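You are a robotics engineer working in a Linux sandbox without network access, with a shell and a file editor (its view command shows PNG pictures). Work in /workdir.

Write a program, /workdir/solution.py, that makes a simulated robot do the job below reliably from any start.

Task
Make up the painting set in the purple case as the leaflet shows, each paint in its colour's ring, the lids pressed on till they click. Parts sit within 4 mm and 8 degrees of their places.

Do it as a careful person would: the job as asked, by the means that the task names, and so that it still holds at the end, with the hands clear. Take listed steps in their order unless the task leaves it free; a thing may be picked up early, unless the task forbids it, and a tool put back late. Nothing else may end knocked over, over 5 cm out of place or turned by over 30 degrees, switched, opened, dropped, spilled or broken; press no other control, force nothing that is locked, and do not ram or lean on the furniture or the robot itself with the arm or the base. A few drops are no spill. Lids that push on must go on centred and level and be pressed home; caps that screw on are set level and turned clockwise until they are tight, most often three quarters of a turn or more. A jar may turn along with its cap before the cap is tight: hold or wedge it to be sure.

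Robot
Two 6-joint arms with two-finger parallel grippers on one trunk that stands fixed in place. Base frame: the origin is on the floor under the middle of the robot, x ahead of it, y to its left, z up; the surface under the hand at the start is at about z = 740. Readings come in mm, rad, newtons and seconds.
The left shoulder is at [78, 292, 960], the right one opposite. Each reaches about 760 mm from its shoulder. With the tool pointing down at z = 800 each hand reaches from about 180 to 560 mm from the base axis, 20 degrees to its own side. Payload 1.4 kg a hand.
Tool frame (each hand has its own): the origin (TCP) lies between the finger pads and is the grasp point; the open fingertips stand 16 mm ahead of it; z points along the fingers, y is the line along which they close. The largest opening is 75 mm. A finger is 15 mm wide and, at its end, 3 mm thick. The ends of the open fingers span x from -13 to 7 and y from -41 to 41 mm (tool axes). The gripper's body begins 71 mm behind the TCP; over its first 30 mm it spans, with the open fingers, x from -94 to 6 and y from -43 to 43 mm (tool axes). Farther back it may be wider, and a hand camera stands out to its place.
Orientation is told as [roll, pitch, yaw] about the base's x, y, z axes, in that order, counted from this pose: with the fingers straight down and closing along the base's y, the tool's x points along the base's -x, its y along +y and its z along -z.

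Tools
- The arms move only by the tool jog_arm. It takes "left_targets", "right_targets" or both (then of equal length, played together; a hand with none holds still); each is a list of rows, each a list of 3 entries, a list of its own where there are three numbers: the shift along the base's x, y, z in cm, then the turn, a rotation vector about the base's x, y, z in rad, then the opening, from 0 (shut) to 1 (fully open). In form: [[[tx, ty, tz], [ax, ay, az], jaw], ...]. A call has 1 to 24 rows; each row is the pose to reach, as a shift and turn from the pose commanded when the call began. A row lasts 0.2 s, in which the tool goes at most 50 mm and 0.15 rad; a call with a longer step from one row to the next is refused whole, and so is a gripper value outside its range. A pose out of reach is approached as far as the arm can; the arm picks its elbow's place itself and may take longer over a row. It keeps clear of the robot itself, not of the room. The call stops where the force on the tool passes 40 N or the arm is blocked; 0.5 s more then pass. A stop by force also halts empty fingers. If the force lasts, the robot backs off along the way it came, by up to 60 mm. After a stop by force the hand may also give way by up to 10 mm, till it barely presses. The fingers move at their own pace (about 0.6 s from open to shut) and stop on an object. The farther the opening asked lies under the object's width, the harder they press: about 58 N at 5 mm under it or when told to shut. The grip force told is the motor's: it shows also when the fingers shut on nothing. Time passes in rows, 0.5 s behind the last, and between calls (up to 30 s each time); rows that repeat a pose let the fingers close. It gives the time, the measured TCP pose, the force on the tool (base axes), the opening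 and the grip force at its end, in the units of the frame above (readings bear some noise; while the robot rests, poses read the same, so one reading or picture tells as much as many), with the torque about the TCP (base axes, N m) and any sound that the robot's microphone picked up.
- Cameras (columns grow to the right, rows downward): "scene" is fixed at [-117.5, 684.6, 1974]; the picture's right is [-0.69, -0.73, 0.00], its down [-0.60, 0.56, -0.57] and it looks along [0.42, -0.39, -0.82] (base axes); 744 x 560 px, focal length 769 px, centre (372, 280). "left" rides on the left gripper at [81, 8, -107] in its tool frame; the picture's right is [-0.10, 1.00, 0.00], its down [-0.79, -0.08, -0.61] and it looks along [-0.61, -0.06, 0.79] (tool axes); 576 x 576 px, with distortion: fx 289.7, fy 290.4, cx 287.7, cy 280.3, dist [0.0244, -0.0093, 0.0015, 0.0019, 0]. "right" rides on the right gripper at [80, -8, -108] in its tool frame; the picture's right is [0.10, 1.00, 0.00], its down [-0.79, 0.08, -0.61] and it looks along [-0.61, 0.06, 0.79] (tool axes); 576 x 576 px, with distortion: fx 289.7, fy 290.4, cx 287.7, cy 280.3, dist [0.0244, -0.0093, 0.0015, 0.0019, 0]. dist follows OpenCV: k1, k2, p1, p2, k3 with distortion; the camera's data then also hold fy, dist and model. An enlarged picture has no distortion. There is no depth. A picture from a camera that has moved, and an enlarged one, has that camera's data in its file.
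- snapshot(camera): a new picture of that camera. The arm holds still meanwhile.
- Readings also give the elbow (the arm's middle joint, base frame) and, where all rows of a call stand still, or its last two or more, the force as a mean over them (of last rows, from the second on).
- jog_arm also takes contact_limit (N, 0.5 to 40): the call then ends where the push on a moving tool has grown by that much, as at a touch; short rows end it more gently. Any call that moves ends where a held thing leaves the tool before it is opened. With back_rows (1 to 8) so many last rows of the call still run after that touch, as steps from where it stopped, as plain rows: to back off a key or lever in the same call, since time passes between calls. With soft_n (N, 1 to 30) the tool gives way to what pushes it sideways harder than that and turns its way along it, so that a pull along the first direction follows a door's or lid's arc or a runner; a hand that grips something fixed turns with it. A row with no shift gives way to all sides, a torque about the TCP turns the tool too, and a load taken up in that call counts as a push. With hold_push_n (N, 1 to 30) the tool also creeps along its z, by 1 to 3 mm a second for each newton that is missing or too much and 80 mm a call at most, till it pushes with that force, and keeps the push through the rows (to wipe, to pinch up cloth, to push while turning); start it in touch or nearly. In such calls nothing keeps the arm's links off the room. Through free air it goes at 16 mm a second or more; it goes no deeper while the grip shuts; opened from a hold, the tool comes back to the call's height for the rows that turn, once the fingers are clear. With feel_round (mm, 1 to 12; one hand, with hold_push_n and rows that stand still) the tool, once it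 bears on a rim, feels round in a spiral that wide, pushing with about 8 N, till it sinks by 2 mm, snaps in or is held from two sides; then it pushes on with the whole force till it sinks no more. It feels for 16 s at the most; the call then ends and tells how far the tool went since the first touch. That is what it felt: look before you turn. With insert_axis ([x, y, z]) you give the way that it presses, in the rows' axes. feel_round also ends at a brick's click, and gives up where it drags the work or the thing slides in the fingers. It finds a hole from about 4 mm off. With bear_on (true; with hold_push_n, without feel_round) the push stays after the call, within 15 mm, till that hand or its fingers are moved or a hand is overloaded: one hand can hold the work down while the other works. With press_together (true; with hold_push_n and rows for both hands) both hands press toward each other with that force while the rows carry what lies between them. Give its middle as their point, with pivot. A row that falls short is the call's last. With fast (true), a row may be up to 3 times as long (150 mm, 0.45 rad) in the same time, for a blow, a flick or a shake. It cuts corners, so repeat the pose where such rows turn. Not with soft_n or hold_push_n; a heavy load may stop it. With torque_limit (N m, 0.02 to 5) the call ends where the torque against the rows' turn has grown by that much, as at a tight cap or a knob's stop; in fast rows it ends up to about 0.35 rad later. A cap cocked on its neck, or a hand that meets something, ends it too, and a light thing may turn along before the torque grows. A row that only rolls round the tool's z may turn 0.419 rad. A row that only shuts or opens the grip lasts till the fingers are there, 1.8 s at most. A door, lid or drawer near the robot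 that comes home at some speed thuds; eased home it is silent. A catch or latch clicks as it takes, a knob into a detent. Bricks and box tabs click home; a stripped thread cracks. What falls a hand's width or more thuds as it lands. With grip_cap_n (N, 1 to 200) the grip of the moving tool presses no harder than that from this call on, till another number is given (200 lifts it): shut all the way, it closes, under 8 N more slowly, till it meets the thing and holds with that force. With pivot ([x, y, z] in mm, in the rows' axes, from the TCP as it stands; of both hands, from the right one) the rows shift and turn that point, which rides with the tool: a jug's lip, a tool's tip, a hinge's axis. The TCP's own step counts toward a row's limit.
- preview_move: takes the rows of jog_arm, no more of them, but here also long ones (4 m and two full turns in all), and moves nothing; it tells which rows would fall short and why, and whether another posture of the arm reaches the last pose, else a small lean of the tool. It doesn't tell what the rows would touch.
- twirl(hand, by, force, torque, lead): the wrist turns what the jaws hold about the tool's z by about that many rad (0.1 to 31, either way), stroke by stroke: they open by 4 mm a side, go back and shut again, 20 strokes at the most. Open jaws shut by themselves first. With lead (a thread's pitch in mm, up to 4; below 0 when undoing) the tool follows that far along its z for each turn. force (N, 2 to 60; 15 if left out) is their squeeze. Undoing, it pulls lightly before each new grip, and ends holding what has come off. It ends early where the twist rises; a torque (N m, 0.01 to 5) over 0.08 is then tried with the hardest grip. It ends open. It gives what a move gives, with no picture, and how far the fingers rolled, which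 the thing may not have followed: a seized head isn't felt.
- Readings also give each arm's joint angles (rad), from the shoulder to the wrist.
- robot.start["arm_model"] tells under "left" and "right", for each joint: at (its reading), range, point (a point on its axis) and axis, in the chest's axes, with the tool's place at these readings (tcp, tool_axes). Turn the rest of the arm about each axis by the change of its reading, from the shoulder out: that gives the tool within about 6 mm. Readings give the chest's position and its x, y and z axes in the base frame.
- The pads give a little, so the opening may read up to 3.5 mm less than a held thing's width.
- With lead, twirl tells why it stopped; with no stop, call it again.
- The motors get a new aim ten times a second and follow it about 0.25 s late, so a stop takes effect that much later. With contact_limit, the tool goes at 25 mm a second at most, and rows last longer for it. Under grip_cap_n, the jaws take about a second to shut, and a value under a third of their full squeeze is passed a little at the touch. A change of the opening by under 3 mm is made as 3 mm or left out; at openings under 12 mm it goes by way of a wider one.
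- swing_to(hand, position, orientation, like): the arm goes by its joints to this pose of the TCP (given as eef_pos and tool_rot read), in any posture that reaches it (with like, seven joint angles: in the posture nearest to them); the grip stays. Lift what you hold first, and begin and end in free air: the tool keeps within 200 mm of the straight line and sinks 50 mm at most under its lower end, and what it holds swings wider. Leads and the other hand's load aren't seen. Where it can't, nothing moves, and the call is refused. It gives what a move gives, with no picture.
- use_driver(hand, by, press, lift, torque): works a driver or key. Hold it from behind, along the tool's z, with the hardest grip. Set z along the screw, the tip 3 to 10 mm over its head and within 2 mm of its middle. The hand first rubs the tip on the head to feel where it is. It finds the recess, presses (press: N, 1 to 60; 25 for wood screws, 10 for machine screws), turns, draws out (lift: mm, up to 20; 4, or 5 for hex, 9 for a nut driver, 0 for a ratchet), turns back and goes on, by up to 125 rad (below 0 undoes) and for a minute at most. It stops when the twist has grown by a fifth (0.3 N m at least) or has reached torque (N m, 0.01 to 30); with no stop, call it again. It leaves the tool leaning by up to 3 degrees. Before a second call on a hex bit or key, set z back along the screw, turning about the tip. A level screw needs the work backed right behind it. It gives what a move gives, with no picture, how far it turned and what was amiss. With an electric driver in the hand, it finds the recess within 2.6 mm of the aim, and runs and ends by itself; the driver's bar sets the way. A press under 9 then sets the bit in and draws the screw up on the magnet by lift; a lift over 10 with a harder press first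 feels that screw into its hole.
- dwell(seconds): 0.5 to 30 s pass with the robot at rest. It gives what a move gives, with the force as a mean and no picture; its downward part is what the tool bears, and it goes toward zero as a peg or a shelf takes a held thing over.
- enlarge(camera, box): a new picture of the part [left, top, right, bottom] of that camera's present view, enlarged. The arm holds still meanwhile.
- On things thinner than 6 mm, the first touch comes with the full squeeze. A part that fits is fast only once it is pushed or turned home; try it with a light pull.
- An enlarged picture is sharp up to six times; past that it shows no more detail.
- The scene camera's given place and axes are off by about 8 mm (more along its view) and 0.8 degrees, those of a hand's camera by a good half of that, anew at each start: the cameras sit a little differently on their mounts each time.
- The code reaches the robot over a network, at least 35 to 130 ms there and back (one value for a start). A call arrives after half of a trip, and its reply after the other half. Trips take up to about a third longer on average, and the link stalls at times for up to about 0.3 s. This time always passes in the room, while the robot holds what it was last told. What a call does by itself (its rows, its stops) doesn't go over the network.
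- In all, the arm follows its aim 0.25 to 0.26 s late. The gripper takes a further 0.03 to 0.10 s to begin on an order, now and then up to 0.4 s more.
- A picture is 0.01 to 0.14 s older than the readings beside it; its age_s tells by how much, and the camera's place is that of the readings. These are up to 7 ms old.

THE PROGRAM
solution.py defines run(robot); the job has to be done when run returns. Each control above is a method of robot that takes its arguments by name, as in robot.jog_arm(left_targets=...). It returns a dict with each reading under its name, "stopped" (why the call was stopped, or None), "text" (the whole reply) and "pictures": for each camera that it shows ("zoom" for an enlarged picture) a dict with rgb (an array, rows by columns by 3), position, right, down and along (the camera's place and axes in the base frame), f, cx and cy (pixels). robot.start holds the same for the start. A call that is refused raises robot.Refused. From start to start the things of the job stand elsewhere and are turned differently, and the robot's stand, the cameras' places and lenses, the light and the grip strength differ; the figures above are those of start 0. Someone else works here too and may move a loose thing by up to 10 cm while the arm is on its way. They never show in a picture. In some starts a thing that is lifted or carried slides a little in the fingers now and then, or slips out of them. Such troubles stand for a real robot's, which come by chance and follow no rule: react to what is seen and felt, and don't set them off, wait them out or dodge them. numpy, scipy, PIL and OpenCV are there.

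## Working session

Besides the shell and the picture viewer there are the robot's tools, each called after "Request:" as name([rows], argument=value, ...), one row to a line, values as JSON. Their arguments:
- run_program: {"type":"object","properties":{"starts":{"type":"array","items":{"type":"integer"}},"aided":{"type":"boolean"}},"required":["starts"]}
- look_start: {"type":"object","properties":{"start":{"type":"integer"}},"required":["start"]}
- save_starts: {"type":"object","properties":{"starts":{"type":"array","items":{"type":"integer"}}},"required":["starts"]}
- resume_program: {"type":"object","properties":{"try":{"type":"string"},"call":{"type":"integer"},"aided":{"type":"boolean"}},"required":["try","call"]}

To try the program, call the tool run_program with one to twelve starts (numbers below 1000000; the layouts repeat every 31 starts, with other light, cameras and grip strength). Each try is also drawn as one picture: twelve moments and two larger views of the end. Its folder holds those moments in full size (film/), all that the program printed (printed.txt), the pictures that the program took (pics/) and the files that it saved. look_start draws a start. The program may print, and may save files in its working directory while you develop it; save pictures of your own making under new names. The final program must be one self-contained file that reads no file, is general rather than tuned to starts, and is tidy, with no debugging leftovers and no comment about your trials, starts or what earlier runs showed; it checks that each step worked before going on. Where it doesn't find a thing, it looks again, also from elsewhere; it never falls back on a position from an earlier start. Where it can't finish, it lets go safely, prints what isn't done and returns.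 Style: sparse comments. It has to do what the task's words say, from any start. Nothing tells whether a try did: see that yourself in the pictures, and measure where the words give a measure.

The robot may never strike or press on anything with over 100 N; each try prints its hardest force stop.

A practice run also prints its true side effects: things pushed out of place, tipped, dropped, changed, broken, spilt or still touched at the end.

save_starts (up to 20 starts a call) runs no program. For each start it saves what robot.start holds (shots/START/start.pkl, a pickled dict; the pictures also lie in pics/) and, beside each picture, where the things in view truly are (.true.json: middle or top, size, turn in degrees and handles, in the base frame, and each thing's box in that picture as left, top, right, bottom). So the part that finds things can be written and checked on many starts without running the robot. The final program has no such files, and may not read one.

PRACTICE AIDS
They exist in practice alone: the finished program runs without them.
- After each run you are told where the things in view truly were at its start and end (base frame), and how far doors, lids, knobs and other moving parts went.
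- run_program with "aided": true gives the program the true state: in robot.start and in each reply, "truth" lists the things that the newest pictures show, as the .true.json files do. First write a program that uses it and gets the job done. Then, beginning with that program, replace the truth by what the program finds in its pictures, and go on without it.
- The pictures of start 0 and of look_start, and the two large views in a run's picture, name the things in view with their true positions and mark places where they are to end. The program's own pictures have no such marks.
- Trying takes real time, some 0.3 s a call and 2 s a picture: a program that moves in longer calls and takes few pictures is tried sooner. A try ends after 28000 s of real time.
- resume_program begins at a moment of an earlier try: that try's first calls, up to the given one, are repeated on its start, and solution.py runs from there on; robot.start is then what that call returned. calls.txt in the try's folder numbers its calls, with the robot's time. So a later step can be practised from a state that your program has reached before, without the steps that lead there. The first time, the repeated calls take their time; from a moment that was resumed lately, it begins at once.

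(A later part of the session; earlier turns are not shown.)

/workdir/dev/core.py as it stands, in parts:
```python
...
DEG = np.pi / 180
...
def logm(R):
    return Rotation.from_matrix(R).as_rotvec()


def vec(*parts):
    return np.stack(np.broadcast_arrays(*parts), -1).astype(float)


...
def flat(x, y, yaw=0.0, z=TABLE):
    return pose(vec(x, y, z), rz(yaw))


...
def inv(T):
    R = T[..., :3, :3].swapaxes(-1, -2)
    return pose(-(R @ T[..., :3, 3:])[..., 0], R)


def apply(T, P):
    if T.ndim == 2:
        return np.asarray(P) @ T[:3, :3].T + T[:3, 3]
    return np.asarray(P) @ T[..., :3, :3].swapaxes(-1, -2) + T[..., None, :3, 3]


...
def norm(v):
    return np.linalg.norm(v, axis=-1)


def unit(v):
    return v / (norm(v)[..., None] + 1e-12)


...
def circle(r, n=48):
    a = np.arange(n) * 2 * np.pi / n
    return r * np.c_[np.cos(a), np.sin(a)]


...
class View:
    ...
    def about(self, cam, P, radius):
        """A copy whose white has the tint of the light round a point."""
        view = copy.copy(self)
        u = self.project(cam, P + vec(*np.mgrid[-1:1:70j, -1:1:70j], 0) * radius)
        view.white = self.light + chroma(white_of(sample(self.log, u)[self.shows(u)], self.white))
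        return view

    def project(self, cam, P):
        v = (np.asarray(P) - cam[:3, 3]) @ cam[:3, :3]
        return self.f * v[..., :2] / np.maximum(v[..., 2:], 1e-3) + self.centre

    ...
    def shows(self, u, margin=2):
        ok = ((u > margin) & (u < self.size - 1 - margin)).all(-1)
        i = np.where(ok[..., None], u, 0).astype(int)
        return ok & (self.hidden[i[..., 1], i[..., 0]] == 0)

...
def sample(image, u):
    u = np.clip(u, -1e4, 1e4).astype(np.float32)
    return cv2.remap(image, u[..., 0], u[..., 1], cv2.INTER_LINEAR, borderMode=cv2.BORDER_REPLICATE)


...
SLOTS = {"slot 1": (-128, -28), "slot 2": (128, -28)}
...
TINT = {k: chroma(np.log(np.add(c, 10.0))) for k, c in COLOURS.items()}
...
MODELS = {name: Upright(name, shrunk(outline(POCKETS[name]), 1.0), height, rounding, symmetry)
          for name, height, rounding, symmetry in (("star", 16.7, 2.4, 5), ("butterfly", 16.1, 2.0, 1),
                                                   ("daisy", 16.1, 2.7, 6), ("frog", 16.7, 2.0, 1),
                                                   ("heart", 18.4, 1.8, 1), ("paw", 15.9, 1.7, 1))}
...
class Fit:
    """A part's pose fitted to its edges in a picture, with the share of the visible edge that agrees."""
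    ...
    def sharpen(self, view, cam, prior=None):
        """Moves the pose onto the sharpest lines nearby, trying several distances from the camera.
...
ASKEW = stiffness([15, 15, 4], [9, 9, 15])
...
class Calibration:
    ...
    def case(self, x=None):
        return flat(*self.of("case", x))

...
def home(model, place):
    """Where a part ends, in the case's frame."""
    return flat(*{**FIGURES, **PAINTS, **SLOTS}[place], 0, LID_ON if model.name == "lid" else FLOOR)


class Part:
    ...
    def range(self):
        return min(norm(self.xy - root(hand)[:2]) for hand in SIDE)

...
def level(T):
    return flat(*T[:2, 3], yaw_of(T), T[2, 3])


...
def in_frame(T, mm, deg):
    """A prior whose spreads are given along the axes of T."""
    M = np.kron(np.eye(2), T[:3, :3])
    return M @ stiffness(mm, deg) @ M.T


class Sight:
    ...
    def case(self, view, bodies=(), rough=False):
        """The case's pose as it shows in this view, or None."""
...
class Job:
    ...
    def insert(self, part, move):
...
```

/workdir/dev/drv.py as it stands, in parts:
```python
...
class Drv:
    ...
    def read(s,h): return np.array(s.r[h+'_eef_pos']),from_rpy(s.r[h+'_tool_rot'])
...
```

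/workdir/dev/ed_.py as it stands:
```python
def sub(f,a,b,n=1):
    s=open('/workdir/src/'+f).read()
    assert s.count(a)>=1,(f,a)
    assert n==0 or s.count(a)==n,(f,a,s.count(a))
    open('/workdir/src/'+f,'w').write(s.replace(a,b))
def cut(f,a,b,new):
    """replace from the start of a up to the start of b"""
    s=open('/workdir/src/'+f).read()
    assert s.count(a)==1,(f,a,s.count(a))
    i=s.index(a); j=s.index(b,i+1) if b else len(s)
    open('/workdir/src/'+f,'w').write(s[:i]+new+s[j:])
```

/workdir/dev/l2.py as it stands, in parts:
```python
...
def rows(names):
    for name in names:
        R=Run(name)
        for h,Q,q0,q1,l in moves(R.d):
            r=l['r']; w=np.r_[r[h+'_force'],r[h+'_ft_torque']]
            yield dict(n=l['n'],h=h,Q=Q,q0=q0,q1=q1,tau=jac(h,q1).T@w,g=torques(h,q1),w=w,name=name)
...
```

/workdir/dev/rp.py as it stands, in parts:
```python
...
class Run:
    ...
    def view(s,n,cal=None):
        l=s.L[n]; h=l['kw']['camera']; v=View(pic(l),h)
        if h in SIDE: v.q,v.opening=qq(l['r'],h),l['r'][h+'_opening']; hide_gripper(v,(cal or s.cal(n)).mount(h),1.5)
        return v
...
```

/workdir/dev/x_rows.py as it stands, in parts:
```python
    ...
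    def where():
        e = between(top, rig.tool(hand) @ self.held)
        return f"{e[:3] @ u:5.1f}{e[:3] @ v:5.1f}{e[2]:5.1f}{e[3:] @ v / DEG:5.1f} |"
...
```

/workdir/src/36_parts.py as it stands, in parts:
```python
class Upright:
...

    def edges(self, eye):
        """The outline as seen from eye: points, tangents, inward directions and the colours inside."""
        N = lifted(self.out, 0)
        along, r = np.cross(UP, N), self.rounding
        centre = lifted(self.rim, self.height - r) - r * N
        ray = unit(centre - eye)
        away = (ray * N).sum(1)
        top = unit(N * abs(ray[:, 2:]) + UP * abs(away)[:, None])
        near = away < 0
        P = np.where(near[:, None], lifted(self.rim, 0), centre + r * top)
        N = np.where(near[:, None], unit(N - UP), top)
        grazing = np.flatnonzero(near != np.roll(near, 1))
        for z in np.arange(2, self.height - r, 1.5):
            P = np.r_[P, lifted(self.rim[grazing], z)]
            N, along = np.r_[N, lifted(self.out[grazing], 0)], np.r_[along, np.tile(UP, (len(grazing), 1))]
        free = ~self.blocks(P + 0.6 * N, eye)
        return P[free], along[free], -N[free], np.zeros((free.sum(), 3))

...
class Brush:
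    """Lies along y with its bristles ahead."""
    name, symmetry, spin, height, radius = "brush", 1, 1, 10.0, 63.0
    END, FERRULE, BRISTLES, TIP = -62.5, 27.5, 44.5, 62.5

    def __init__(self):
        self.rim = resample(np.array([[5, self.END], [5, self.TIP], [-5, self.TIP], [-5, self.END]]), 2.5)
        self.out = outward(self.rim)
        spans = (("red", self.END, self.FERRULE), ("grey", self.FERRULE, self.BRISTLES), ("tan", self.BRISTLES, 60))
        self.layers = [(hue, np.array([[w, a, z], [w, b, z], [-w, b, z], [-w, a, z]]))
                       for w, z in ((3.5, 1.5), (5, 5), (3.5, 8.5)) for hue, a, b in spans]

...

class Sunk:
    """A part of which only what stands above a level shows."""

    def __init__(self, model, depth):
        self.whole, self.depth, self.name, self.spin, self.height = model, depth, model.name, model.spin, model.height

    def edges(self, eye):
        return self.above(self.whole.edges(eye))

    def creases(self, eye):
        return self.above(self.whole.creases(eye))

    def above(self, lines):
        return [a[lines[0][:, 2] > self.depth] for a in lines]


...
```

View /tmp/m1.png

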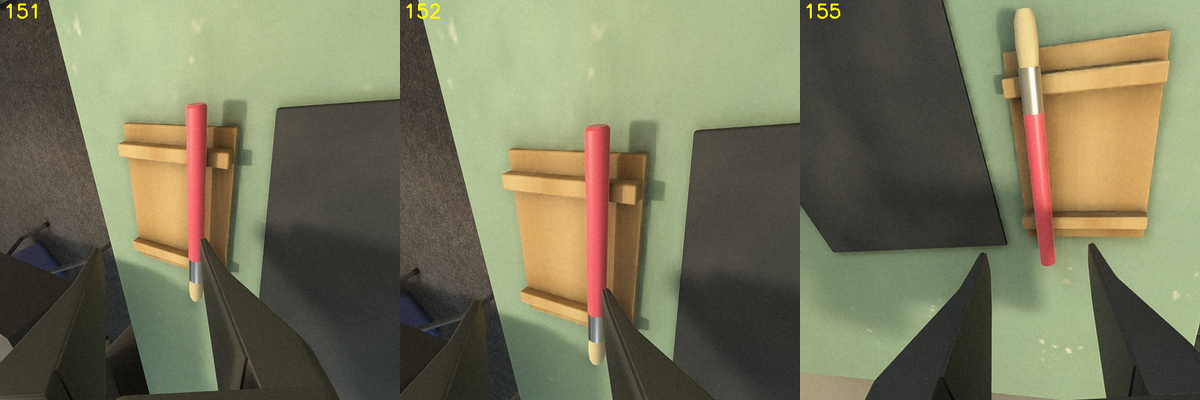

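View /tmp/m.png

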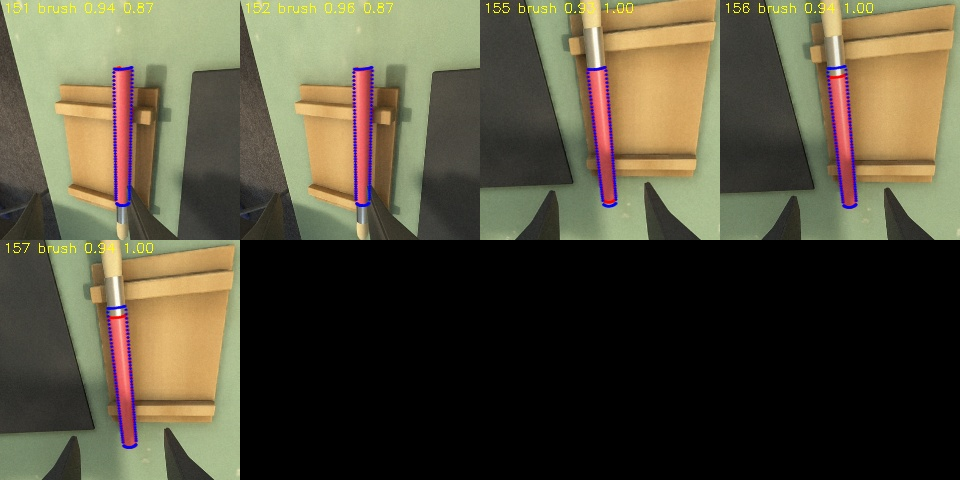

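```bash
cd /workdir && cat > dev/bm.py <<'E'
import sys; sys.path.insert(0,'/workdir/dev')
from rp import *
import re
B=MODELS['brush']
for d in sorted(glob.glob('/workdir/runs/026*')):
    name=d.split('/')[-1]
    R=Run(name+'')
    if R.d!=d: continue
    t=open(d+'/notes.txt').read()
    ns=[int(x) for x in re.findall(r'\[(\d+)\] lying brush',t)]
    tr=[x for l in R.L.values() for x in (l['r'].get('truth') or []) if 'brush' in x['name']][0]
    print(name,tr['size'])
    for n in sorted(set(ns))[:5]:
        f=[f for f in R.fits if f['n']==n and f['name']=='brush'][0]
        cal=R.cal(n); cal.x=f['x'].copy(); v=R.view(n,cal); cam=f['cam']
        T=level(f['pose']); T[2,3]=752
        v=v.about(cam,T[:3,3],70)
        fit=Fit(v,cam,B,T,ASKEW,(6,4,2.5,1.5,1),f['pose']); s=fit.share
        fit.sharpen(v,cam)
        X=inv(T)@fit.pose
        print('  ',n,'eye',(inv(T)@cam)[:3,3],'off',X[:3,3],'rot',logm(X[:3,:3])/DEG,f'{s:.2f} {fit.crisp:.2f}')
E
python3 dev/bm.py
```

```text
026_start11 [10.0, 10.0, 125.0]
   133 eye [ -6.9 -74.2 162.5] off [ 0.1  2.8 -0.3] rot [-7.  -0.  -0.4] 0.94 0.82
   134 eye [ -6.8 -73.5 162.5] off [ 0.1  3.5 -0.3] rot [-7.1  0.  -0.3] 0.93 0.78
   146 eye [ -7.1 -73.1 162.7] off [ 0.1  3.2 -0.1] rot [-7.  -0.  -0.3] 0.94 0.81
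   147 eye [ -7.1 -72.9 162.7] off [ 0.1  3.5 -0.3] rot [-6.8 -0.  -0.3] 0.94 0.80
026_start14 [10.0, 10.0, 125.0]
   133 eye [  0.3 -82.9 170.2] off [-0.   2.7 -0.6] rot [-6.3 -0.   0. ] 0.93 0.83
   134 eye [  0.3 -83.4 170.2] off [-0.   2.4 -0.9] rot [-5.8  0.   0. ] 0.93 0.82
   147 eye [   0.  -102.7  154.1] off [ 0.   3.  -0.3] rot [-4.4 -0.  -0. ] 0.95 0.85
   148 eye [   0. -103.  154.] off [ 0.   2.7 -0.4] rot [-4.3 -0.  -0. ] 0.95 0.84
026_start15 [10.0, 10.0, 125.0]
   129 eye [ -5.  -73.7 163.4] off [ 0.1  2.8 -0.2] rot [-6.9 -0.  -0.2] 0.94 0.83
   130 eye [ -5.  -73.4 163.4] off [ 0.1  3.2 -0.3] rot [-6.8 -0.  -0.2] 0.93 0.81
   144 eye [ -4.6 -90.6 149.4] off [0.1 2.9 0.3] rot [-4.7  0.  -0.2] 0.93 0.82
   145 eye [ -4.6 -90.7 149.5] off [0.1 2.9 0.4] rot [-4.6 -0.  -0.2] 0.93 0.80
026_start18 [10.0, 10.0, 125.0]
   137 eye [ 12.   49.8 164.9] off [0.  1.1 0.7] rot [ 4.4 -0.  -0.3] 0.99 0.92
   138 eye [ 11.9  49.8 165. ] off [0.  1.1 0.5] rot [ 4.2 -0.  -0.3] 0.99 0.91
   141 eye [ -8.9 -79.6 164.9] off [ 0.1  2.4 -0.6] rot [-5.9 -0.  -0.3] 0.93 0.84
   142 eye [ -8.9 -79.2 164.9] off [ 0.1  2.8 -0.5] rot [-5.7 -0.  -0.3] 0.93 0.84
   154 eye [ -8.4 -96.3 150.4] off [ 0.1  3.  -0.4] rot [-4.3  0.  -0.3] 0.94 0.84
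026_start20 [10.0, 10.0, 125.0]
   140 eye [-32.1 -77.9 165.2] off [ 0.4  2.4 -0.8] rot [-5.4  0.  -1.1] 0.92 0.83
   141 eye [-32.2 -78.  165.2] off [ 0.4  2.2 -0.8] rot [-5.3  0.  -1.1] 0.92 0.81
   157 eye [ -6.5 -79.8 169.5] off [0.1 2.3 0.4] rot [-6.6  0.  -0.3] 0.90 0.83
   158 eye [ -6.5 -79.6 169.5] off [0.1 2.5 0.3] rot [-6.3  0.  -0.3] 0.91 0.80
026_start21 [10.0, 10.0, 125.0]
   138 eye [-51.4 -73.6 154.1] off [ 0.9  3.1 -1.1] rot [-5.9  0.  -2.1] 0.95 0.86
   139 eye [-51.4 -73.6 154.1] off [ 0.9  3.1 -1.2] rot [-5.6  0.  -2. ] 0.94 0.82
   151 eye [ -23.6 -107.7  134.4] off [ 0.2  2.5 -1.2] rot [-3.2 -0.  -0.6] 0.94 0.91
   152 eye [ -23.7 -107.9  134.5] off [ 0.3  2.5 -1.6] rot [-2.6 -0.  -0.5] 0.97 0.87
026_start22 [10.0, 10.0, 125.0]
   144 eye [ 15.1 117.1 139.2] off [0.3 2.4 2.5] rot [ 2.5  0.  -0.1] 0.97 0.86
   145 eye [ 15.  117.  139.3] off [0.3 2.3 2.6] rot [ 2.5  0.  -0.1] 0.98 0.86
   160 eye [ -5.5 116.1 141.1] off [-0.1  2.7  4.2] rot [ 3.1 -0.   0.1] 0.97 0.85
   161 eye [ -5.5 116.2 141.1] off [-0.1  2.7  4.1] rot [ 3.1 -0.   0.1] 0.97 0.84
026_start24 [10.0, 10.0, 125.0]
   285 eye [-30.6 -78.8 157.8] off [ 0.4  2.5 -1.5] rot [-5.   0.  -1.1] 0.93 0.84
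   286 eye [-30.6 -78.7 157.8] off [ 0.5  2.8 -1.9] rot [-4.5  0.  -0.9] 0.94 0.82
   298 eye [ 74.9  45.2 136.9] off [-0.6  0.6 -0.4] rot [ 2.3 -0.  -1.6] 0.83 0.74
   299 eye [ 76.   45.2 136.9] off [ 0.4 -0.4 -1.2] rot [ 1.8  0.  -0.8] 0.86 0.79
   303 eye [-14.8  55.7 157.4] off [-0.2 -2.3  3.2] rot [5.6 0.  0.6] 0.98 0.88
026_start25 [10.0, 10.0, 125.0]
   175 eye [-11.5 -80.9 162.2] off [ 0.2  2.7 -0.9] rot [-6.1 -0.  -0.5] 0.91 0.87
   176 eye [-11.5 -80.3 162.2] off [ 0.2  3.3 -1. ] rot [-5.9 -0.  -0.5] 0.91 0.84
   189 eye [ -23.  -132.3   99.4] off [-0.2 -1.4 -0.2] rot [-1.8 -0.  -0.2] 0.96 0.92
   190 eye [ -22.9 -132.    99.4] off [-0.1 -0.5 -0.7] rot [-1.5  0.  -0.1] 0.98 0.90
026_start27 [10.0, 10.0, 125.0]
   141 eye [ -9.8 -94.3 149.7] off [0.1 2.6 0.6] rot [-4.6  0.  -0.3] 0.94 0.86
   142 eye [ -9.8 -94.2 149.7] off [0.1 2.8 0.4] rot [-4.4 -0.  -0.3] 0.93 0.83
   155 eye [ -11.6 -119.9  117.6] off [0.1 2.9 0.5] rot [-2.6 -0.  -0.3] 0.95 0.85
   156 eye [ -11.7 -119.3  117.5] off [-0.  -0.8  1.9] rot [ 0.9 -0.   0.1] 0.83 0.79
026_start29 [10.0, 10.0, 125.0]
   135 eye [-38.9  83.7 159.1] off [-0.5  2.1  2.6] rot [ 3.9 -0.   0.9] 0.98 0.93
   136 eye [-38.8  83.6 159.1] off [-0.4  1.9  2.6] rot [ 3.9 -0.   1. ] 0.99 0.93
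   151 eye [ 75.   49.6 140.4] off [ 0.1  0.  -2.4] rot [ 0.5  0.  -0.1] 0.94 0.86
   152 eye [ 75.   49.6 140.4] off [ 0.1  0.1 -2.4] rot [ 0.6 -0.  -0.1] 0.95 0.86
   155 eye [ 36.3  48.5 159.5] off [0.2 1.3 1.4] rot [ 4.8  0.  -1.1] 0.97 0.88
026_start6 [10.0, 10.0, 125.0]
   198 eye [ -9.6 -79.8 170.3] off [0.1 2.5 0.2] rot [-6.4 -0.  -0.4] 0.93 0.84
   199 eye [ -9.7 -80.1 170.3] off [0.1 2.2 0.1] rot [-6.5  0.  -0.4] 0.93 0.79
   212 eye [-32.5 -79.9 170.8] off [ 0.3  1.9 -1.2] rot [-5. -0. -1.] 0.94 0.84
   213 eye [-32.3 -79.4 170.8] off [ 0.4  2.4 -1.4] rot [-4.7 -0.  -1. ] 0.95 0.83
```

```bash
cd /workdir && cat > dev/bv.py <<'E'
import sys; sys.path.insert(0,'/workdir/dev')
from rp import *
B=MODELS['brush']; ims=[]
for name,n,m in (('026_start18',138,138),('026_start18',142,138),('026_start11',134,134),('026_start29',152,157),('026_start29',157,157),('026_start24',299,299)):
    R=Run(name)
    f=[f for f in R.fits if f['n']==n and f['name']=='brush'][0]; g=[f for f in R.fits if f['n']==m and f['name']=='brush'][0]
    cal=R.cal(n); cal.x=f['x'].copy(); v=R.view(n,cal); cam=f['cam']
    T=level(g['pose']); T[2,3]=752
    k=8; Y,X=np.meshgrid(np.arange(-72,72,1/k),np.arange(-9,9,1/k))
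    P=vec(X,Y,5+np.sqrt((25-X**2).clip(0)))
    im=sample(v.rgb,v.project(cam,apply(T,P.reshape(-1,3)).reshape(P.shape))).copy()
    for y in range(-70,71,5):
        c=int((y+72)*k); cv2.line(im,(c,0),(c,12 if y%10 else 22),(0,0,255),1)
        if y%20==0: cv2.putText(im,str(y),(c+2,22),0,.4,(0,0,0))
    for x in (-5,5): im[int((x+9)*k),::4]=(0,0,255)
    cv2.putText(im,f'{name} {n} {(inv(T)@cam)[:3,3]}',(300,140),0,.45,(0,0,0))
    ims.append(im)
cv2.imwrite('/tmp/m.png',np.concatenate(ims)[...,::-1])
E
python3 dev/bv.py
```

```text
(no output)
```

View /tmp/m.png

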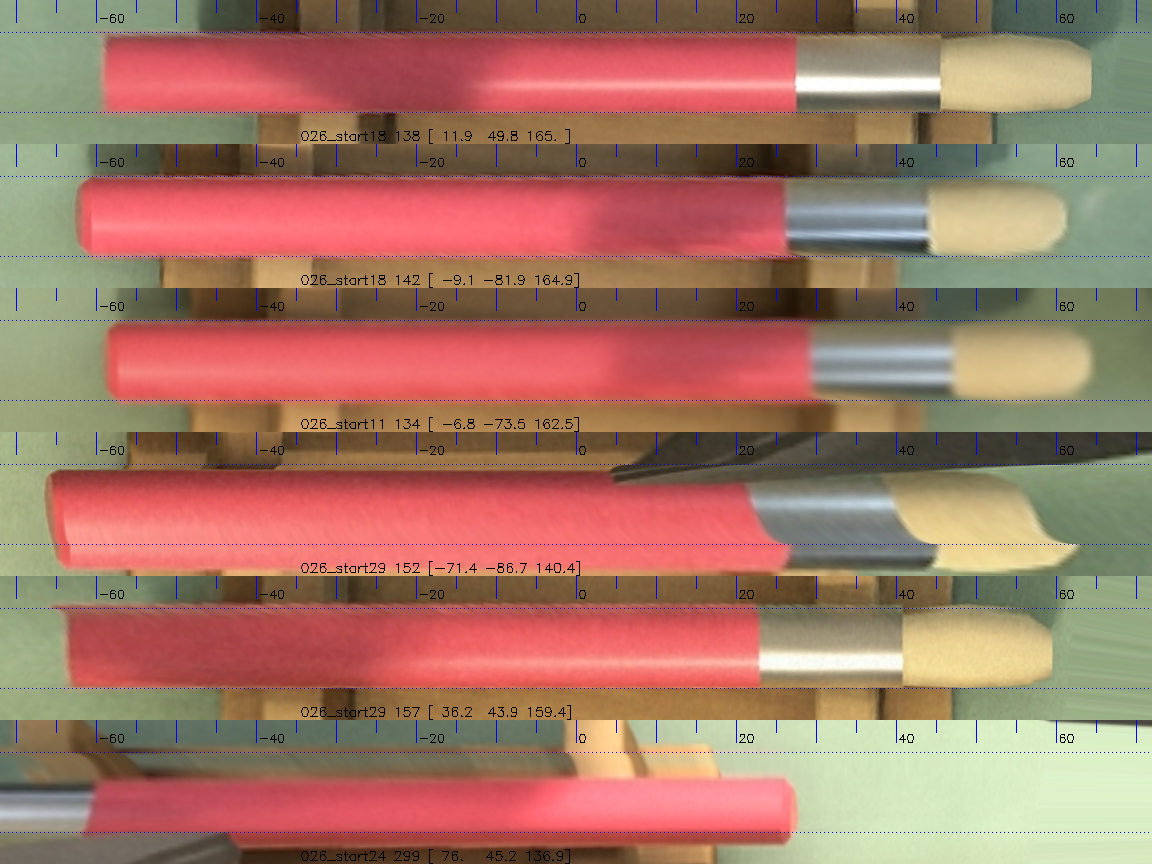

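```bash
cd /workdir && cp -r src dev/src_026 && cd dev && python3 - <<'E'
from ed_ import *
f='../src/36_parts.py'
print(open('ed_.py').read())
E
```

```text
def sub(f,a,b,n=1):
    s=open('/workdir/src/'+f).read()
    assert s.count(a)>=1,(f,a)
    assert n==0 or s.count(a)==n,(f,a,s.count(a))
    open('/workdir/src/'+f,'w').write(s.replace(a,b))
def cut(f,a,b,new):
    """replace from the start of a up to the start of b"""
    s=open('/workdir/src/'+f).read()
    assert s.count(a)==1,(f,a,s.count(a))
    i=s.index(a); j=s.index(b,i+1) if b else len(s)
    open('/workdir/src/'+f,'w').write(s[:i]+new+s[j:])
```

```bash
cd /workdir/dev && python3 - <<'E'
from ed_ import *
f='36_parts.py'
sub(f,"END, FERRULE, BRISTLES, TIP = -62.5, 27.5, 44.5, 62.5","END, FERRULE, BRISTLES, TIP = -62.5, 25.3, 43.3, 62.5")
cut(f,"    def edges(self, eye):\n        axis = np.array([0.0, 1.0, 0.0])","class Sunk:",'''    def ring(self, eye, y, radius, side):
        """The half of a ring round the brush that faces eye, or with side -1 the other: points and tangents."""
        N = np.insert(circle(1, 40), 1, 0, axis=1)
        N = N[side * N @ unit((eye - [0, 0, 5]) * [1, 0, 1]) > 0.4]
        return radius * N + [0, y, 5], np.cross(N, self.AXIS)

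    def edges(self, eye):
        y = np.arange(self.END + 3, self.FERRULE - 1, 2.0)
        centre = vec(0, np.r_[y, y], 5)
        N = unit(np.cross(centre - eye, self.AXIS)) * np.repeat([1, -1], len(y))[:, None]
        collar, end = self.ring(eye, self.FERRULE, 5, 1), self.ring(eye, self.END, self.BLUNT, np.sign(eye[1] - self.END))
        P, along = np.r_[centre + 5 * N, collar[0], end[0]], np.r_[np.tile(self.AXIS, (len(N), 1)), collar[1], end[1]]
        inward = np.r_[-N, np.tile(-self.AXIS, (len(collar[0]), 1)), np.tile(self.AXIS, (len(end[0]), 1))]
        return P, along, inward, np.tile(TINT["handle"], (len(P), 1))

    def creases(self, eye):
        return [np.r_[a, b] for a, b in zip(self.edges(eye), self.ring(eye, self.BRISTLES, 5, 1))]

    def head_shows(self, view, cam, T):
        """How much the ferrule and the bristles stand out from what lies beside them; middling where hidden."""
        centre = apply(T, vec(0, np.arange(self.FERRULE + 3, self.TIP - 6), 5))
        aside = 8 * unit(np.cross(centre - cam[:3, 3], T[:3, 1]))
        u = view.project(cam, np.array([centre, centre + aside, centre - aside]))
        logs = sample(view.log, u)
        return np.where(view.shows(u).all(0), norm(logs[1:] - logs[0]).min(0).clip(0, 0.4), 0.15).mean()

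    def right_way_round(self, view, cam, T):
        other = T @ flat(0, self.END + self.FERRULE, np.pi, 0)
        return max(T, other, key=lambda S: self.head_shows(view, cam, S))


''')
sub(f,"    END, FERRULE, BRISTLES, TIP = -62.5, 25.3, 43.3, 62.5\n","    END, FERRULE, BRISTLES, TIP, BLUNT = -62.5, 25.3, 43.3, 62.5, 3.8\n    AXIS = np.array([0.0, 1.0, 0.0])\n")
E
cd .. && python3 dev/build.py && cat > dev/bm2.py <<'E'
import sys; sys.path.insert(0,'/workdir/dev')
from rp import *
import re
B=MODELS['brush']; V=[]
for d in sorted(glob.glob('/workdir/runs/02[46]*')):
    name=d.split('/')[-1]
    R=Run(name+'')
    if R.d!=d: continue
    t=open(d+'/notes.txt').read()
    ns=[int(x) for x in re.findall(r'\[(\d+)\] lying brush',t)]
    for n in sorted(set(ns))[1:6:2]:
        f=[f for f in R.fits if f['n']==n and f['name']=='brush'][0]
        cal=R.cal(n); cal.x=f['x'].copy(); v=R.view(n,cal); cam=f['cam']
        T=level(f['pose']); T[2,3]=752
        v=v.about(cam,T[:3,3],70)
        O=T @ flat(0, B.END + B.FERRULE, np.pi, 0)
        a,b=B.head_shows(v,cam,T),B.head_shows(v,cam,O)
        if a-b<0.15: print(name,n,'head',round(a,2),round(b,2))
        if b>a: T=O
        V.append((name,n,v,cam,T))
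for fer,bl,br in ((25.3,3.8,18),(25.5,3.8,18),(25.0,3.8,18),(25.3,3.4,18),(25.3,4.2,18),(25.3,3.8,18.4)):
    Brush.FERRULE,Brush.BLUNT,Brush.BRISTLES=fer,bl,fer+br; rows=[]
    for name,n,v,cam,T in V:
        fit=Fit(v,cam,B,T,ASKEW,(6,4,2.5,1.5,1)); s=fit.share; X0=inv(T)@fit.pose
        fit.sharpen(v,cam); X=inv(T)@fit.pose
        rows.append([(inv(T)@cam)[1,3],X0[2,3],logm(X0[:3,:3])[0]/DEG,X[2,3],logm(X[:3,:3])[0]/DEG,s*10,fit.crisp*10])
    r=np.array(rows)
    print(fer,bl,br)
    for m in (r[:,0]<0,r[:,0]>0): print('   ',m.sum(),r[m].mean(0).round(2),r[m].std(0).round(2))
E
python3 dev/bm2.py
```

```text
024_start23 233 head 0.26 0.14
026_start24 299 head 0.03 0.15
026_start29 152 head 0.05 0.15
25.3 3.8 18
    43 [-90.5   0.6  -1.9   0.4  -1.2   9.6   8.6] [17.5  0.8  1.2  0.7  0.6  0.5  0.4]
    9 [74.7  2.6  1.3  1.2  0.5  9.8  8.5] [27.3  1.   0.8  1.1  0.3  0.1  0.5]
25.5 3.8 18
    43 [-90.5   0.5  -2.1   0.2  -1.3   9.6   8.6] [17.5  0.8  1.2  0.8  0.6  0.5  0.4]
    9 [74.7  2.6  1.4  1.5  0.9  9.8  8.5] [27.3  1.   0.8  1.2  0.8  0.1  0.5]
25.0 3.8 18
    43 [-90.5   0.8  -1.6   0.7  -1.1   9.6   8.7] [17.5  0.8  1.2  0.7  0.6  0.5  0.4]
    9 [74.7  2.6  1.   1.2  0.2  9.8  8.5] [27.3  1.   0.8  1.   0.3  0.1  0.5]
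25.3 3.4 18
    43 [-90.5   0.7  -1.8   0.5  -1.2   9.6   8.6] [17.5  0.8  1.2  0.8  0.6  0.5  0.4]
    9 [74.7  2.6  0.9  1.2  0.1  9.8  8.4] [27.3  1.   0.8  1.   0.4  0.1  0.5]
25.3 4.2 18
    43 [-90.5   0.6  -2.    0.3  -1.3   9.6   8.6] [17.5  0.8  1.2  0.7  0.6  0.5  0.4]
    9 [74.7  2.6  1.6  1.6  1.1  9.8  8.6] [27.3  1.   0.8  1.3  0.8  0.1  0.5]
25.3 3.8 18.4
    43 [-90.5   0.6  -1.9   0.7  -1.9   9.6   8.7] [17.5  0.8  1.2  0.8  0.8  0.5  0.4]
    9 [74.7  2.6  1.3  0.8  0.3  9.8  8.1] [27.3  1.   0.8  1.8  1.1  0.1  0.5]
```

```bash
cd /workdir/dev && python3 - <<'E'
from ed_ import *
f='36_parts.py'
sub(f,"-62.5, 25.3, 43.3, 62.5, 3.8","-62.5, 25.0, 43.0, 62.5, 3.7")
sub(f,"        return max(T, other, key=lambda S: self.head_shows(view, cam, S))","        return other if self.head_shows(view, cam, other) > self.head_shows(view, cam, T) + 0.05 else T")
E
cd .. && python3 dev/build.py && cat > dev/bs.py <<'E'
import sys; sys.path.insert(0,'/workdir/dev')
from rp import *
import re
def ends(view,cam,T):
    eye=(inv(T)@cam)[:3,3]; cross=abs(unit(eye)[0])
    m=Sunk(MODELS['brush'],4.7)
    fit=Fit(view,cam,m,T,in_frame(T,[0.3,1.0,2],[2,1,0.3]),(4,2.5,1.5,1))
    z=apply(inv(T)@fit.pose,[[0,-62.5,0],[0,62.5,0]])
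    s=fit.share; fit.sharpen(view,cam)
    z2=apply(inv(T)@fit.pose,[[0,-62.5,0],[0,62.5,0]])
    return cross,np.r_[z[:,2],z[0,1]+62.5],np.r_[z2[:,2],z2[0,1]+62.5],fit
for d in sorted(glob.glob('/workdir/runs/02[46]*')):
    name=d.split('/')[-1]
    R=Run(name+'')
    if R.d!=d: continue
    t=open(d+'/notes.txt').read()
    ns=[int(x) for x in re.findall(r'\[(\d+)\] seated brush',t)]
    for n in sorted(set(ns)):
        f=[f for f in R.fits if f['n']==n and f['name']=='brush']
        if not f: continue
        cal=R.cal(n); cal.x=f[0]['x'].copy(); v=R.view(n,cal); cam=f[0]['cam']
        for s in SLOTS:
            T=cal.case()@home(MODELS['brush'],s)
            if min(norm(g['pose'][:2,3]-T[:2,3]) for g in f)>20: continue
            c,z,z2,fit=ends(v,cam,T)
            print(name,n,s,f'cross {c:.2f} dist {norm(cam[:3,3]-T[:3,3]):.0f}',z,z2,f'share {fit.share:.2f} shown {fit.shown:.2f} crisp {fit.crisp:.2f}')
E
python3 dev/bs.py > /tmp/bs.txt; sort -k6,6n /tmp/bs.txt | cut -c5-
```

```text
start28 415 slot 2 cross 0.01 dist 254 [0. 0. 0.] [-1.1 -0.6 -0.5] share 0.00 shown 0.00 crisp 0.67
start14 145 slot 1 cross 0.01 dist 188 [-5.4  3.1  0.7] [-1.   0.3  0.4] share 0.92 shown 1.00 crisp 0.79
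start19 248 slot 1 cross 0.02 dist 190 [-3.6  1.   0.2] [-2.3 -0.8  0.5] share 0.82 shown 1.00 crisp 0.83
start7 462 slot 1 cross 0.02 dist 247 [1.  1.3 0.2] [1.7 0.3 0.4] share 0.87 shown 0.63 crisp 0.84
start21 149 slot 2 cross 0.02 dist 184 [ 6.9 -3.6 -0.7] [-1.8 -1.   0.2] share 0.87 shown 0.89 crisp 0.90
start16 167 slot 1 cross 0.03 dist 185 [-5.5  3.6  0.3] [ 1.3  0.1 -0.3] share 0.82 shown 1.00 crisp 0.72
start17 170 slot 1 cross 0.03 dist 181 [-3.6  1.9  0.4] [-1.4 -0.3  0.6] share 0.84 shown 1.00 crisp 0.89
start4 176 slot 1 cross 0.03 dist 186 [-6.6  4.3  1. ] [ 0.  -0.4  0.7] share 0.91 shown 1.00 crisp 0.75
start4 391 slot 2 cross 0.03 dist 244 [ 0.9  1.3 -1. ] [ 1.4 -0.5 -0.4] share 0.88 shown 0.51 crisp 0.81
start21 318 slot 2 cross 0.03 dist 276 [1.9 2.1 0.5] [ 1.1  0.1 -0.2] share 0.77 shown 1.00 crisp 0.85
start22 158 slot 1 cross 0.03 dist 179 [ 0.4 -1.6  0.3] [ 0.3 -1.8  0.2] share 0.83 shown 1.00 crisp 0.78
start0 192 slot 1 cross 0.04 dist 183 [-6.1  2.9  1.4] [-1.6 -0.5  1.2] share 0.93 shown 1.00 crisp 0.81
start19 421 slot 2 cross 0.04 dist 255 [0. 0. 0.] [0. 0. 0.] share 0.00 shown 0.00 crisp 0.00
start26 171 slot 1 cross 0.04 dist 176 [ 7.6 -2.9  0.1] [-1.1 -0.4  1.2] share 0.74 shown 1.00 crisp 0.84
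start5 257 slot 1 cross 0.04 dist 184 [-3.1  1.8  0.2] [-1.3  0.2  0.3] share 0.93 shown 0.90 crisp 0.87
start29 147 slot 1 cross 0.04 dist 180 [ 1.  -0.6  0.4] [ 1.  -0.9  0.3] share 0.86 shown 1.00 crisp 0.86
start6 210 slot 1 cross 0.04 dist 190 [ 1.6  0.1 -0.3] [-0.5 -0.4  0.5] share 0.83 shown 0.98 crisp 0.86
start6 224 slot 2 cross 0.04 dist 192 [-4.   1.2  0.6] [-1.7 -0.7  0.5] share 0.92 shown 0.99 crisp 0.84
start28 417 slot 2 cross 0.05 dist 264 [-0.9  1.7 -0.3] [-0.3  1.1 -0.1] share 0.86 shown 0.71 crisp 0.93
start7 180 slot 1 cross 0.05 dist 176 [ 1.2  0.8 -0.6] [ 0.9  0.1 -0.1] share 0.81 shown 0.98 crisp 0.86
start11 144 slot 2 cross 0.05 dist 177 [2.2 7.4 2.4] [2.4 7.4 2.3] share 0.81 shown 0.90 crisp 0.79
start15 141 slot 1 cross 0.05 dist 180 [ 4.5  0.3 -0.7] [ 2.   0.4 -0. ] share 0.87 shown 1.00 crisp 0.80
start18 152 slot 1 cross 0.05 dist 184 [ 0.9  1.5 -0.4] [ 1.9  0.5 -0.2] share 0.94 shown 1.00 crisp 0.85
start20 154 slot 1 cross 0.05 dist 185 [-0.4  0.1  0.1] [-0.3 -0.8  0.4] share 0.90 shown 0.93 crisp 0.87
start24 296 slot 1 cross 0.05 dist 180 [0.4 0.6 0.1] [-0.1  0.6  0.3] share 0.97 shown 0.87 crisp 0.89
start25 186 slot 1 cross 0.05 dist 186 [ 4.7 -3.7  0.3] [ 3.1 -1.6 -0.1] share 0.73 shown 1.00 crisp 0.66
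start27 153 slot 1 cross 0.05 dist 180 [ 0.8  2.3 -0.2] [1.9 1.1 0. ] share 0.92 shown 1.00 crisp 0.86
start13 152 slot 1 cross 0.06 dist 187 [-0.4  1.2 -0.1] [ 1.  -0.6  0.2] share 0.93 shown 0.98 crisp 0.83
start16 332 slot 1 cross 0.06 dist 304 [-1.7 -1.   0.8] [-1.3 -1.   0.7] share 0.97 shown 0.61 crisp 0.82
start23 230 slot 1 cross 0.06 dist 174 [ 0.6  0.5 -0.4] [ 1.   0.2 -0.3] share 0.89 shown 1.00 crisp 0.84
start28 232 slot 1 cross 0.07 dist 181 [-0.4 -0.1  0.2] [ 0.2 -0.7  0.3] share 0.95 shown 0.96 crisp 0.88
start6 383 slot 2 cross 0.07 dist 259 [-0.6 -0.4  0.1] [-0.7 -0.1  0.1] share 0.90 shown 0.34 crisp 0.76
start10 395 slot 2 cross 0.08 dist 171 [1.  1.3 1.3] [0.8 0.5 1. ] share 0.92 shown 0.93 crisp 0.87
start28 246 slot 2 cross 0.08 dist 178 [-1.5 -0.   0.5] [-0.7 -1.   0.6] share 0.95 shown 1.00 crisp 0.89
start21 165 slot 1 cross 0.08 dist 172 [ 2.9 -1.   0.5] [1.9 0.2 0.2] share 0.78 shown 0.91 crisp 0.76
start5 506 slot 1 cross 0.10 dist 305 [-0.5  0.8  1.1] [ 0.3 -0.1  1.1] share 0.96 shown 0.75 crisp 0.85
start11 311 slot 1 cross 0.11 dist 304 [-2.8  2.8  3. ] [-2.7  2.3  2.8] share 0.92 shown 1.00 crisp 0.83
start25 201 slot 2 cross 0.11 dist 161 [-0.9 -0.3 -0.3] [-0.3 -0.8 -0.2] share 0.95 shown 1.00 crisp 0.93
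start16 181 slot 2 cross 0.12 dist 169 [-0.5  1.4 -0.2] [0.2 0.7 0. ] share 0.94 shown 1.00 crisp 0.85
start15 312 slot 2 cross 0.12 dist 267 [-0.2 -1.8 -0.4] [-0.7 -1.5 -0.4] share 0.93 shown 0.53 crisp 0.83
start18 322 slot 2 cross 0.12 dist 266 [ 0.8  1.6 -1.1] [ 1.6  0.1 -1. ] share 0.88 shown 0.40 crisp 0.75
start5 272 slot 2 cross 0.13 dist 172 [-1.3  0.7 -0.3] [-0.5 -0.  -0.1] share 0.94 shown 1.00 crisp 0.88
start11 309 slot 2 cross 0.13 dist 300 [-1.2 -2.9 -0.6] [-1.  -3.3 -0.4] share 0.94 shown 1.00 crisp 0.89
start14 159 slot 2 cross 0.13 dist 185 [-1.  -0.1  0.1] [-0.6 -0.5  0.2] share 0.97 shown 0.91 crisp 0.89
start22 325 slot 1 cross 0.13 dist 293 [ 0.3 -0.9  1. ] [ 0.3 -0.9  1. ] share 0.94 shown 1.00 crisp 0.86
start4 198 slot 2 cross 0.14 dist 176 [-1.8 -0.8  1. ] [-1.8 -0.9  0.9] share 0.97 shown 0.88 crisp 0.91
start22 176 slot 2 cross 0.14 dist 177 [1.9 1.6 0.3] [1.8 1.4 0.1] share 0.90 shown 0.94 crisp 0.81
start0 206 slot 2 cross 0.15 dist 176 [-0.8 -0.2  0.1] [-0.  -1.   0.3] share 0.95 shown 0.88 crisp 0.86
start17 184 slot 2 cross 0.15 dist 177 [ 0.1 -0.6  0.9] [-0.1 -0.2  0.8] share 0.95 shown 0.89 crisp 0.89
start25 368 slot 2 cross 0.15 dist 272 [-2.1 -2.9  0.7] [-2.2 -2.5  0.6] share 0.93 shown 0.58 crisp 0.83
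start20 321 slot 1 cross 0.16 dist 272 [-1.8 -2.2  1.1] [-1.8 -1.8  1. ] share 0.95 shown 0.56 crisp 0.79
start15 156 slot 2 cross 0.17 dist 174 [-0.4 -1.5  0.5] [-0.5 -1.4  0.4] share 0.98 shown 0.91 crisp 0.92
start18 166 slot 2 cross 0.17 dist 180 [-0.1  2.2 -0.1] [ 0.3  1.5 -0. ] share 0.98 shown 0.88 crisp 0.92
start27 347 slot 2 cross 0.17 dist 271 [ 1.4  1.8 -0.5] [ 1.5  1.3 -0.4] share 0.94 shown 0.53 crisp 0.84
start13 166 slot 2 cross 0.18 dist 183 [-2.  -0.9  0.1] [-1.7 -1.2  0.1] share 0.96 shown 0.86 crisp 0.88
start13 357 slot 1 cross 0.18 dist 274 [-0.5 -0.4  0.3] [-0.1 -0.6  0.2] share 0.94 shown 0.61 crisp 0.79
start20 169 slot 2 cross 0.18 dist 187 [-1.8 -1.9  0.9] [-1.8 -2.2  0.8] share 0.95 shown 0.88 crisp 0.89
start0 393 slot 1 cross 0.19 dist 272 [-0.3  0.2  0.8] [ 0.2 -0.2  0.8] share 0.95 shown 0.67 crisp 0.79
start10 923 slot 2 cross 0.19 dist 292 [-0.7 -1.7  0.1] [-0.7 -1.9  0.1] share 0.93 shown 1.00 crisp 0.90
start23 411 slot 2 cross 0.19 dist 273 [-0.7 -1.6  0.2] [-0.1 -2.2  0.2] share 0.93 shown 0.61 crisp 0.87
start23 246 slot 2 cross 0.20 dist 156 [0.1 0.1 0.4] [-0.3  0.3  0.4] share 0.88 shown 1.00 crisp 0.86
start7 196 slot 2 cross 0.20 dist 156 [ 2.7 -2.   1. ] [ 2.5 -1.5  0.7] share 0.74 shown 1.00 crisp 0.60
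start14 325 slot 1 cross 0.20 dist 275 [-3.1 -2.6  1.7] [-2.7 -2.8  1.7] share 0.91 shown 0.65 crisp 0.86
start11 157 slot 1 cross 0.22 dist 175 [-1.1  4.2  0.3] [-1.   2.6 -0.5] share 0.75 shown 0.86 crisp 0.71
start17 360 slot 1 cross 0.24 dist 280 [ 0.8  1.7 -0.1] [ 1.2  1.1 -0.1] share 0.95 shown 0.74 crisp 0.84
start27 167 slot 2 cross 0.24 dist 169 [ 1.7 -3.3  0.4] [ 2.4 -2.3  0.7] share 0.59 shown 0.90 crisp 0.59
start19 265 slot 2 cross 0.28 dist 170 [ 1.7 -1.6  0. ] [ 2.1 -1.3  0. ] share 0.73 shown 1.00 crisp 0.68
start19 419 slot 2 cross 0.30 dist 289 [ 0.3 -0.2 -1.3] [ 0.5 -0.6 -1.3] share 0.96 shown 0.82 crisp 0.92
start10 408 slot 1 cross 0.41 dist 165 [0.4 1.5 0.1] [ 1.2  0.8 -0.1] share 0.90 shown 0.49 crisp 0.78
start19 419 slot 1 cross 0.53 dist 324 [-0.8 -2.4  0.7] [-0.8 -2.4  0.8] share 0.93 shown 1.00 crisp 0.85
start17 360 slot 2 cross 0.57 dist 331 [-0.6 -0.6  0.4] [-0.1 -0.6  0.4] share 0.94 shown 1.00 crisp 0.83
start11 309 slot 1 cross 0.59 dist 367 [-0.7  6.5  6.5] [-0.5  5.9  6.2] share 0.90 shown 0.87 crisp 0.80
start19 424 slot 2 cross 0.60 dist 342 [-3.3 -3.5  0.2] [-3.2 -3.4  0.3] share 0.98 shown 1.00 crisp 0.94
start5 506 slot 2 cross 0.60 dist 379 [ 0.7  0.9 -0.2] [ 0.8  1.9 -0.4] share 0.94 shown 1.00 crisp 0.89
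start14 325 slot 2 cross 0.60 dist 336 [-4.3  1.9  0.4] [-4.   3.2 -0.2] share 0.75 shown 1.00 crisp 0.69
start22 325 slot 2 cross 0.60 dist 363 [ 0.2  0.2 -1. ] [ 0.3  0.2 -0.9] share 0.95 shown 0.82 crisp 0.87
start0 393 slot 2 cross 0.61 dist 336 [-0.1  0.6 -0.2] [ 0.6  1.2 -0.4] share 0.94 shown 1.00 crisp 0.83
start13 357 slot 2 cross 0.61 dist 339 [-5.  -5.2  0.9] [-5.  -4.9  0.9] share 0.87 shown 1.00 crisp 0.76
start23 411 slot 1 cross 0.61 dist 337 [-0.3 -0.7 -1.4] [-0.2 -0.8 -1.3] share 0.93 shown 1.00 crisp 0.87
start16 332 slot 2 cross 0.62 dist 385 [ 0.4  0.7 -0.9] [ 0.5  0.7 -1. ] share 0.98 shown 1.00 crisp 0.90
start20 321 slot 2 cross 0.62 dist 341 [-3.1 -3.5  0.4] [-3.2 -3.2  0.5] share 0.92 shown 1.00 crisp 0.79
start25 368 slot 1 cross 0.62 dist 344 [ 0.5  1.7 -1.4] [ 0.5  1.8 -1.4] share 0.95 shown 1.00 crisp 0.81
start27 347 slot 1 cross 0.62 dist 340 [-2.2 -2.6  2.9] [-2.3 -2.2  2.8] share 0.97 shown 1.00 crisp 0.87
start29 458 slot 1 cross 0.62 dist 361 [-0.5 -0.3  1.1] [-0.4 -0.9  1.1] share 0.92 shown 0.71 crisp 0.85
start26 387 slot 1 cross 0.64 dist 345 [ 0.5  1.6 -0.7] [ 0.6  1.5 -0.6] share 0.95 shown 1.00 crisp 0.88
start15 312 slot 1 cross 0.64 dist 346 [ 0.5  0.1 -1.2] [ 0.6  0.  -1.3] share 0.97 shown 1.00 crisp 0.87
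start18 322 slot 1 cross 0.65 dist 346 [-1.2 -1.8  0.6] [-1.2 -1.4  0.5] share 0.97 shown 1.00 crisp 0.88
start21 318 slot 1 cross 0.67 dist 372 [-0.7 -1.  -1. ] [-0.4 -1.4 -0.7] share 0.99 shown 0.74 crisp 0.91
start6 383 slot 1 cross 0.68 dist 352 [-0.4 -0.  -0.4] [-0.3  0.  -0.3] share 0.99 shown 0.84 crisp 0.93
start24 649 slot 1 cross 0.70 dist 365 [-1.2 -0.8  1.1] [-1.2 -0.8  1. ] share 0.99 shown 0.87 crisp 0.95
start24 813 slot 1 cross 0.70 dist 364 [-1.4 -1.4  1.3] [-1.4 -1.3  1.3] share 0.99 shown 0.85 crisp 0.93
start28 415 slot 1 cross 0.71 dist 362 [-0.5 -0.2 -2. ] [-0.4 -0.2 -2.1] share 0.94 shown 0.94 crisp 0.89
start7 462 slot 2 cross 0.71 dist 352 [ 0.7  1.2 -0.3] [ 1.1  0.6 -0.4] share 0.85 shown 1.00 crisp 0.89
start4 391 slot 1 cross 0.73 dist 359 [ 0.6 -0.5  0.1] [ 0.6 -0.6  0.1] share 0.91 shown 1.00 crisp 0.90
start10 923 slot 1 cross 0.74 dist 424 [-1.7 -1.5 -1.3] [-1.8 -1.3 -1.2] share 0.87 shown 1.00 crisp 0.88
```

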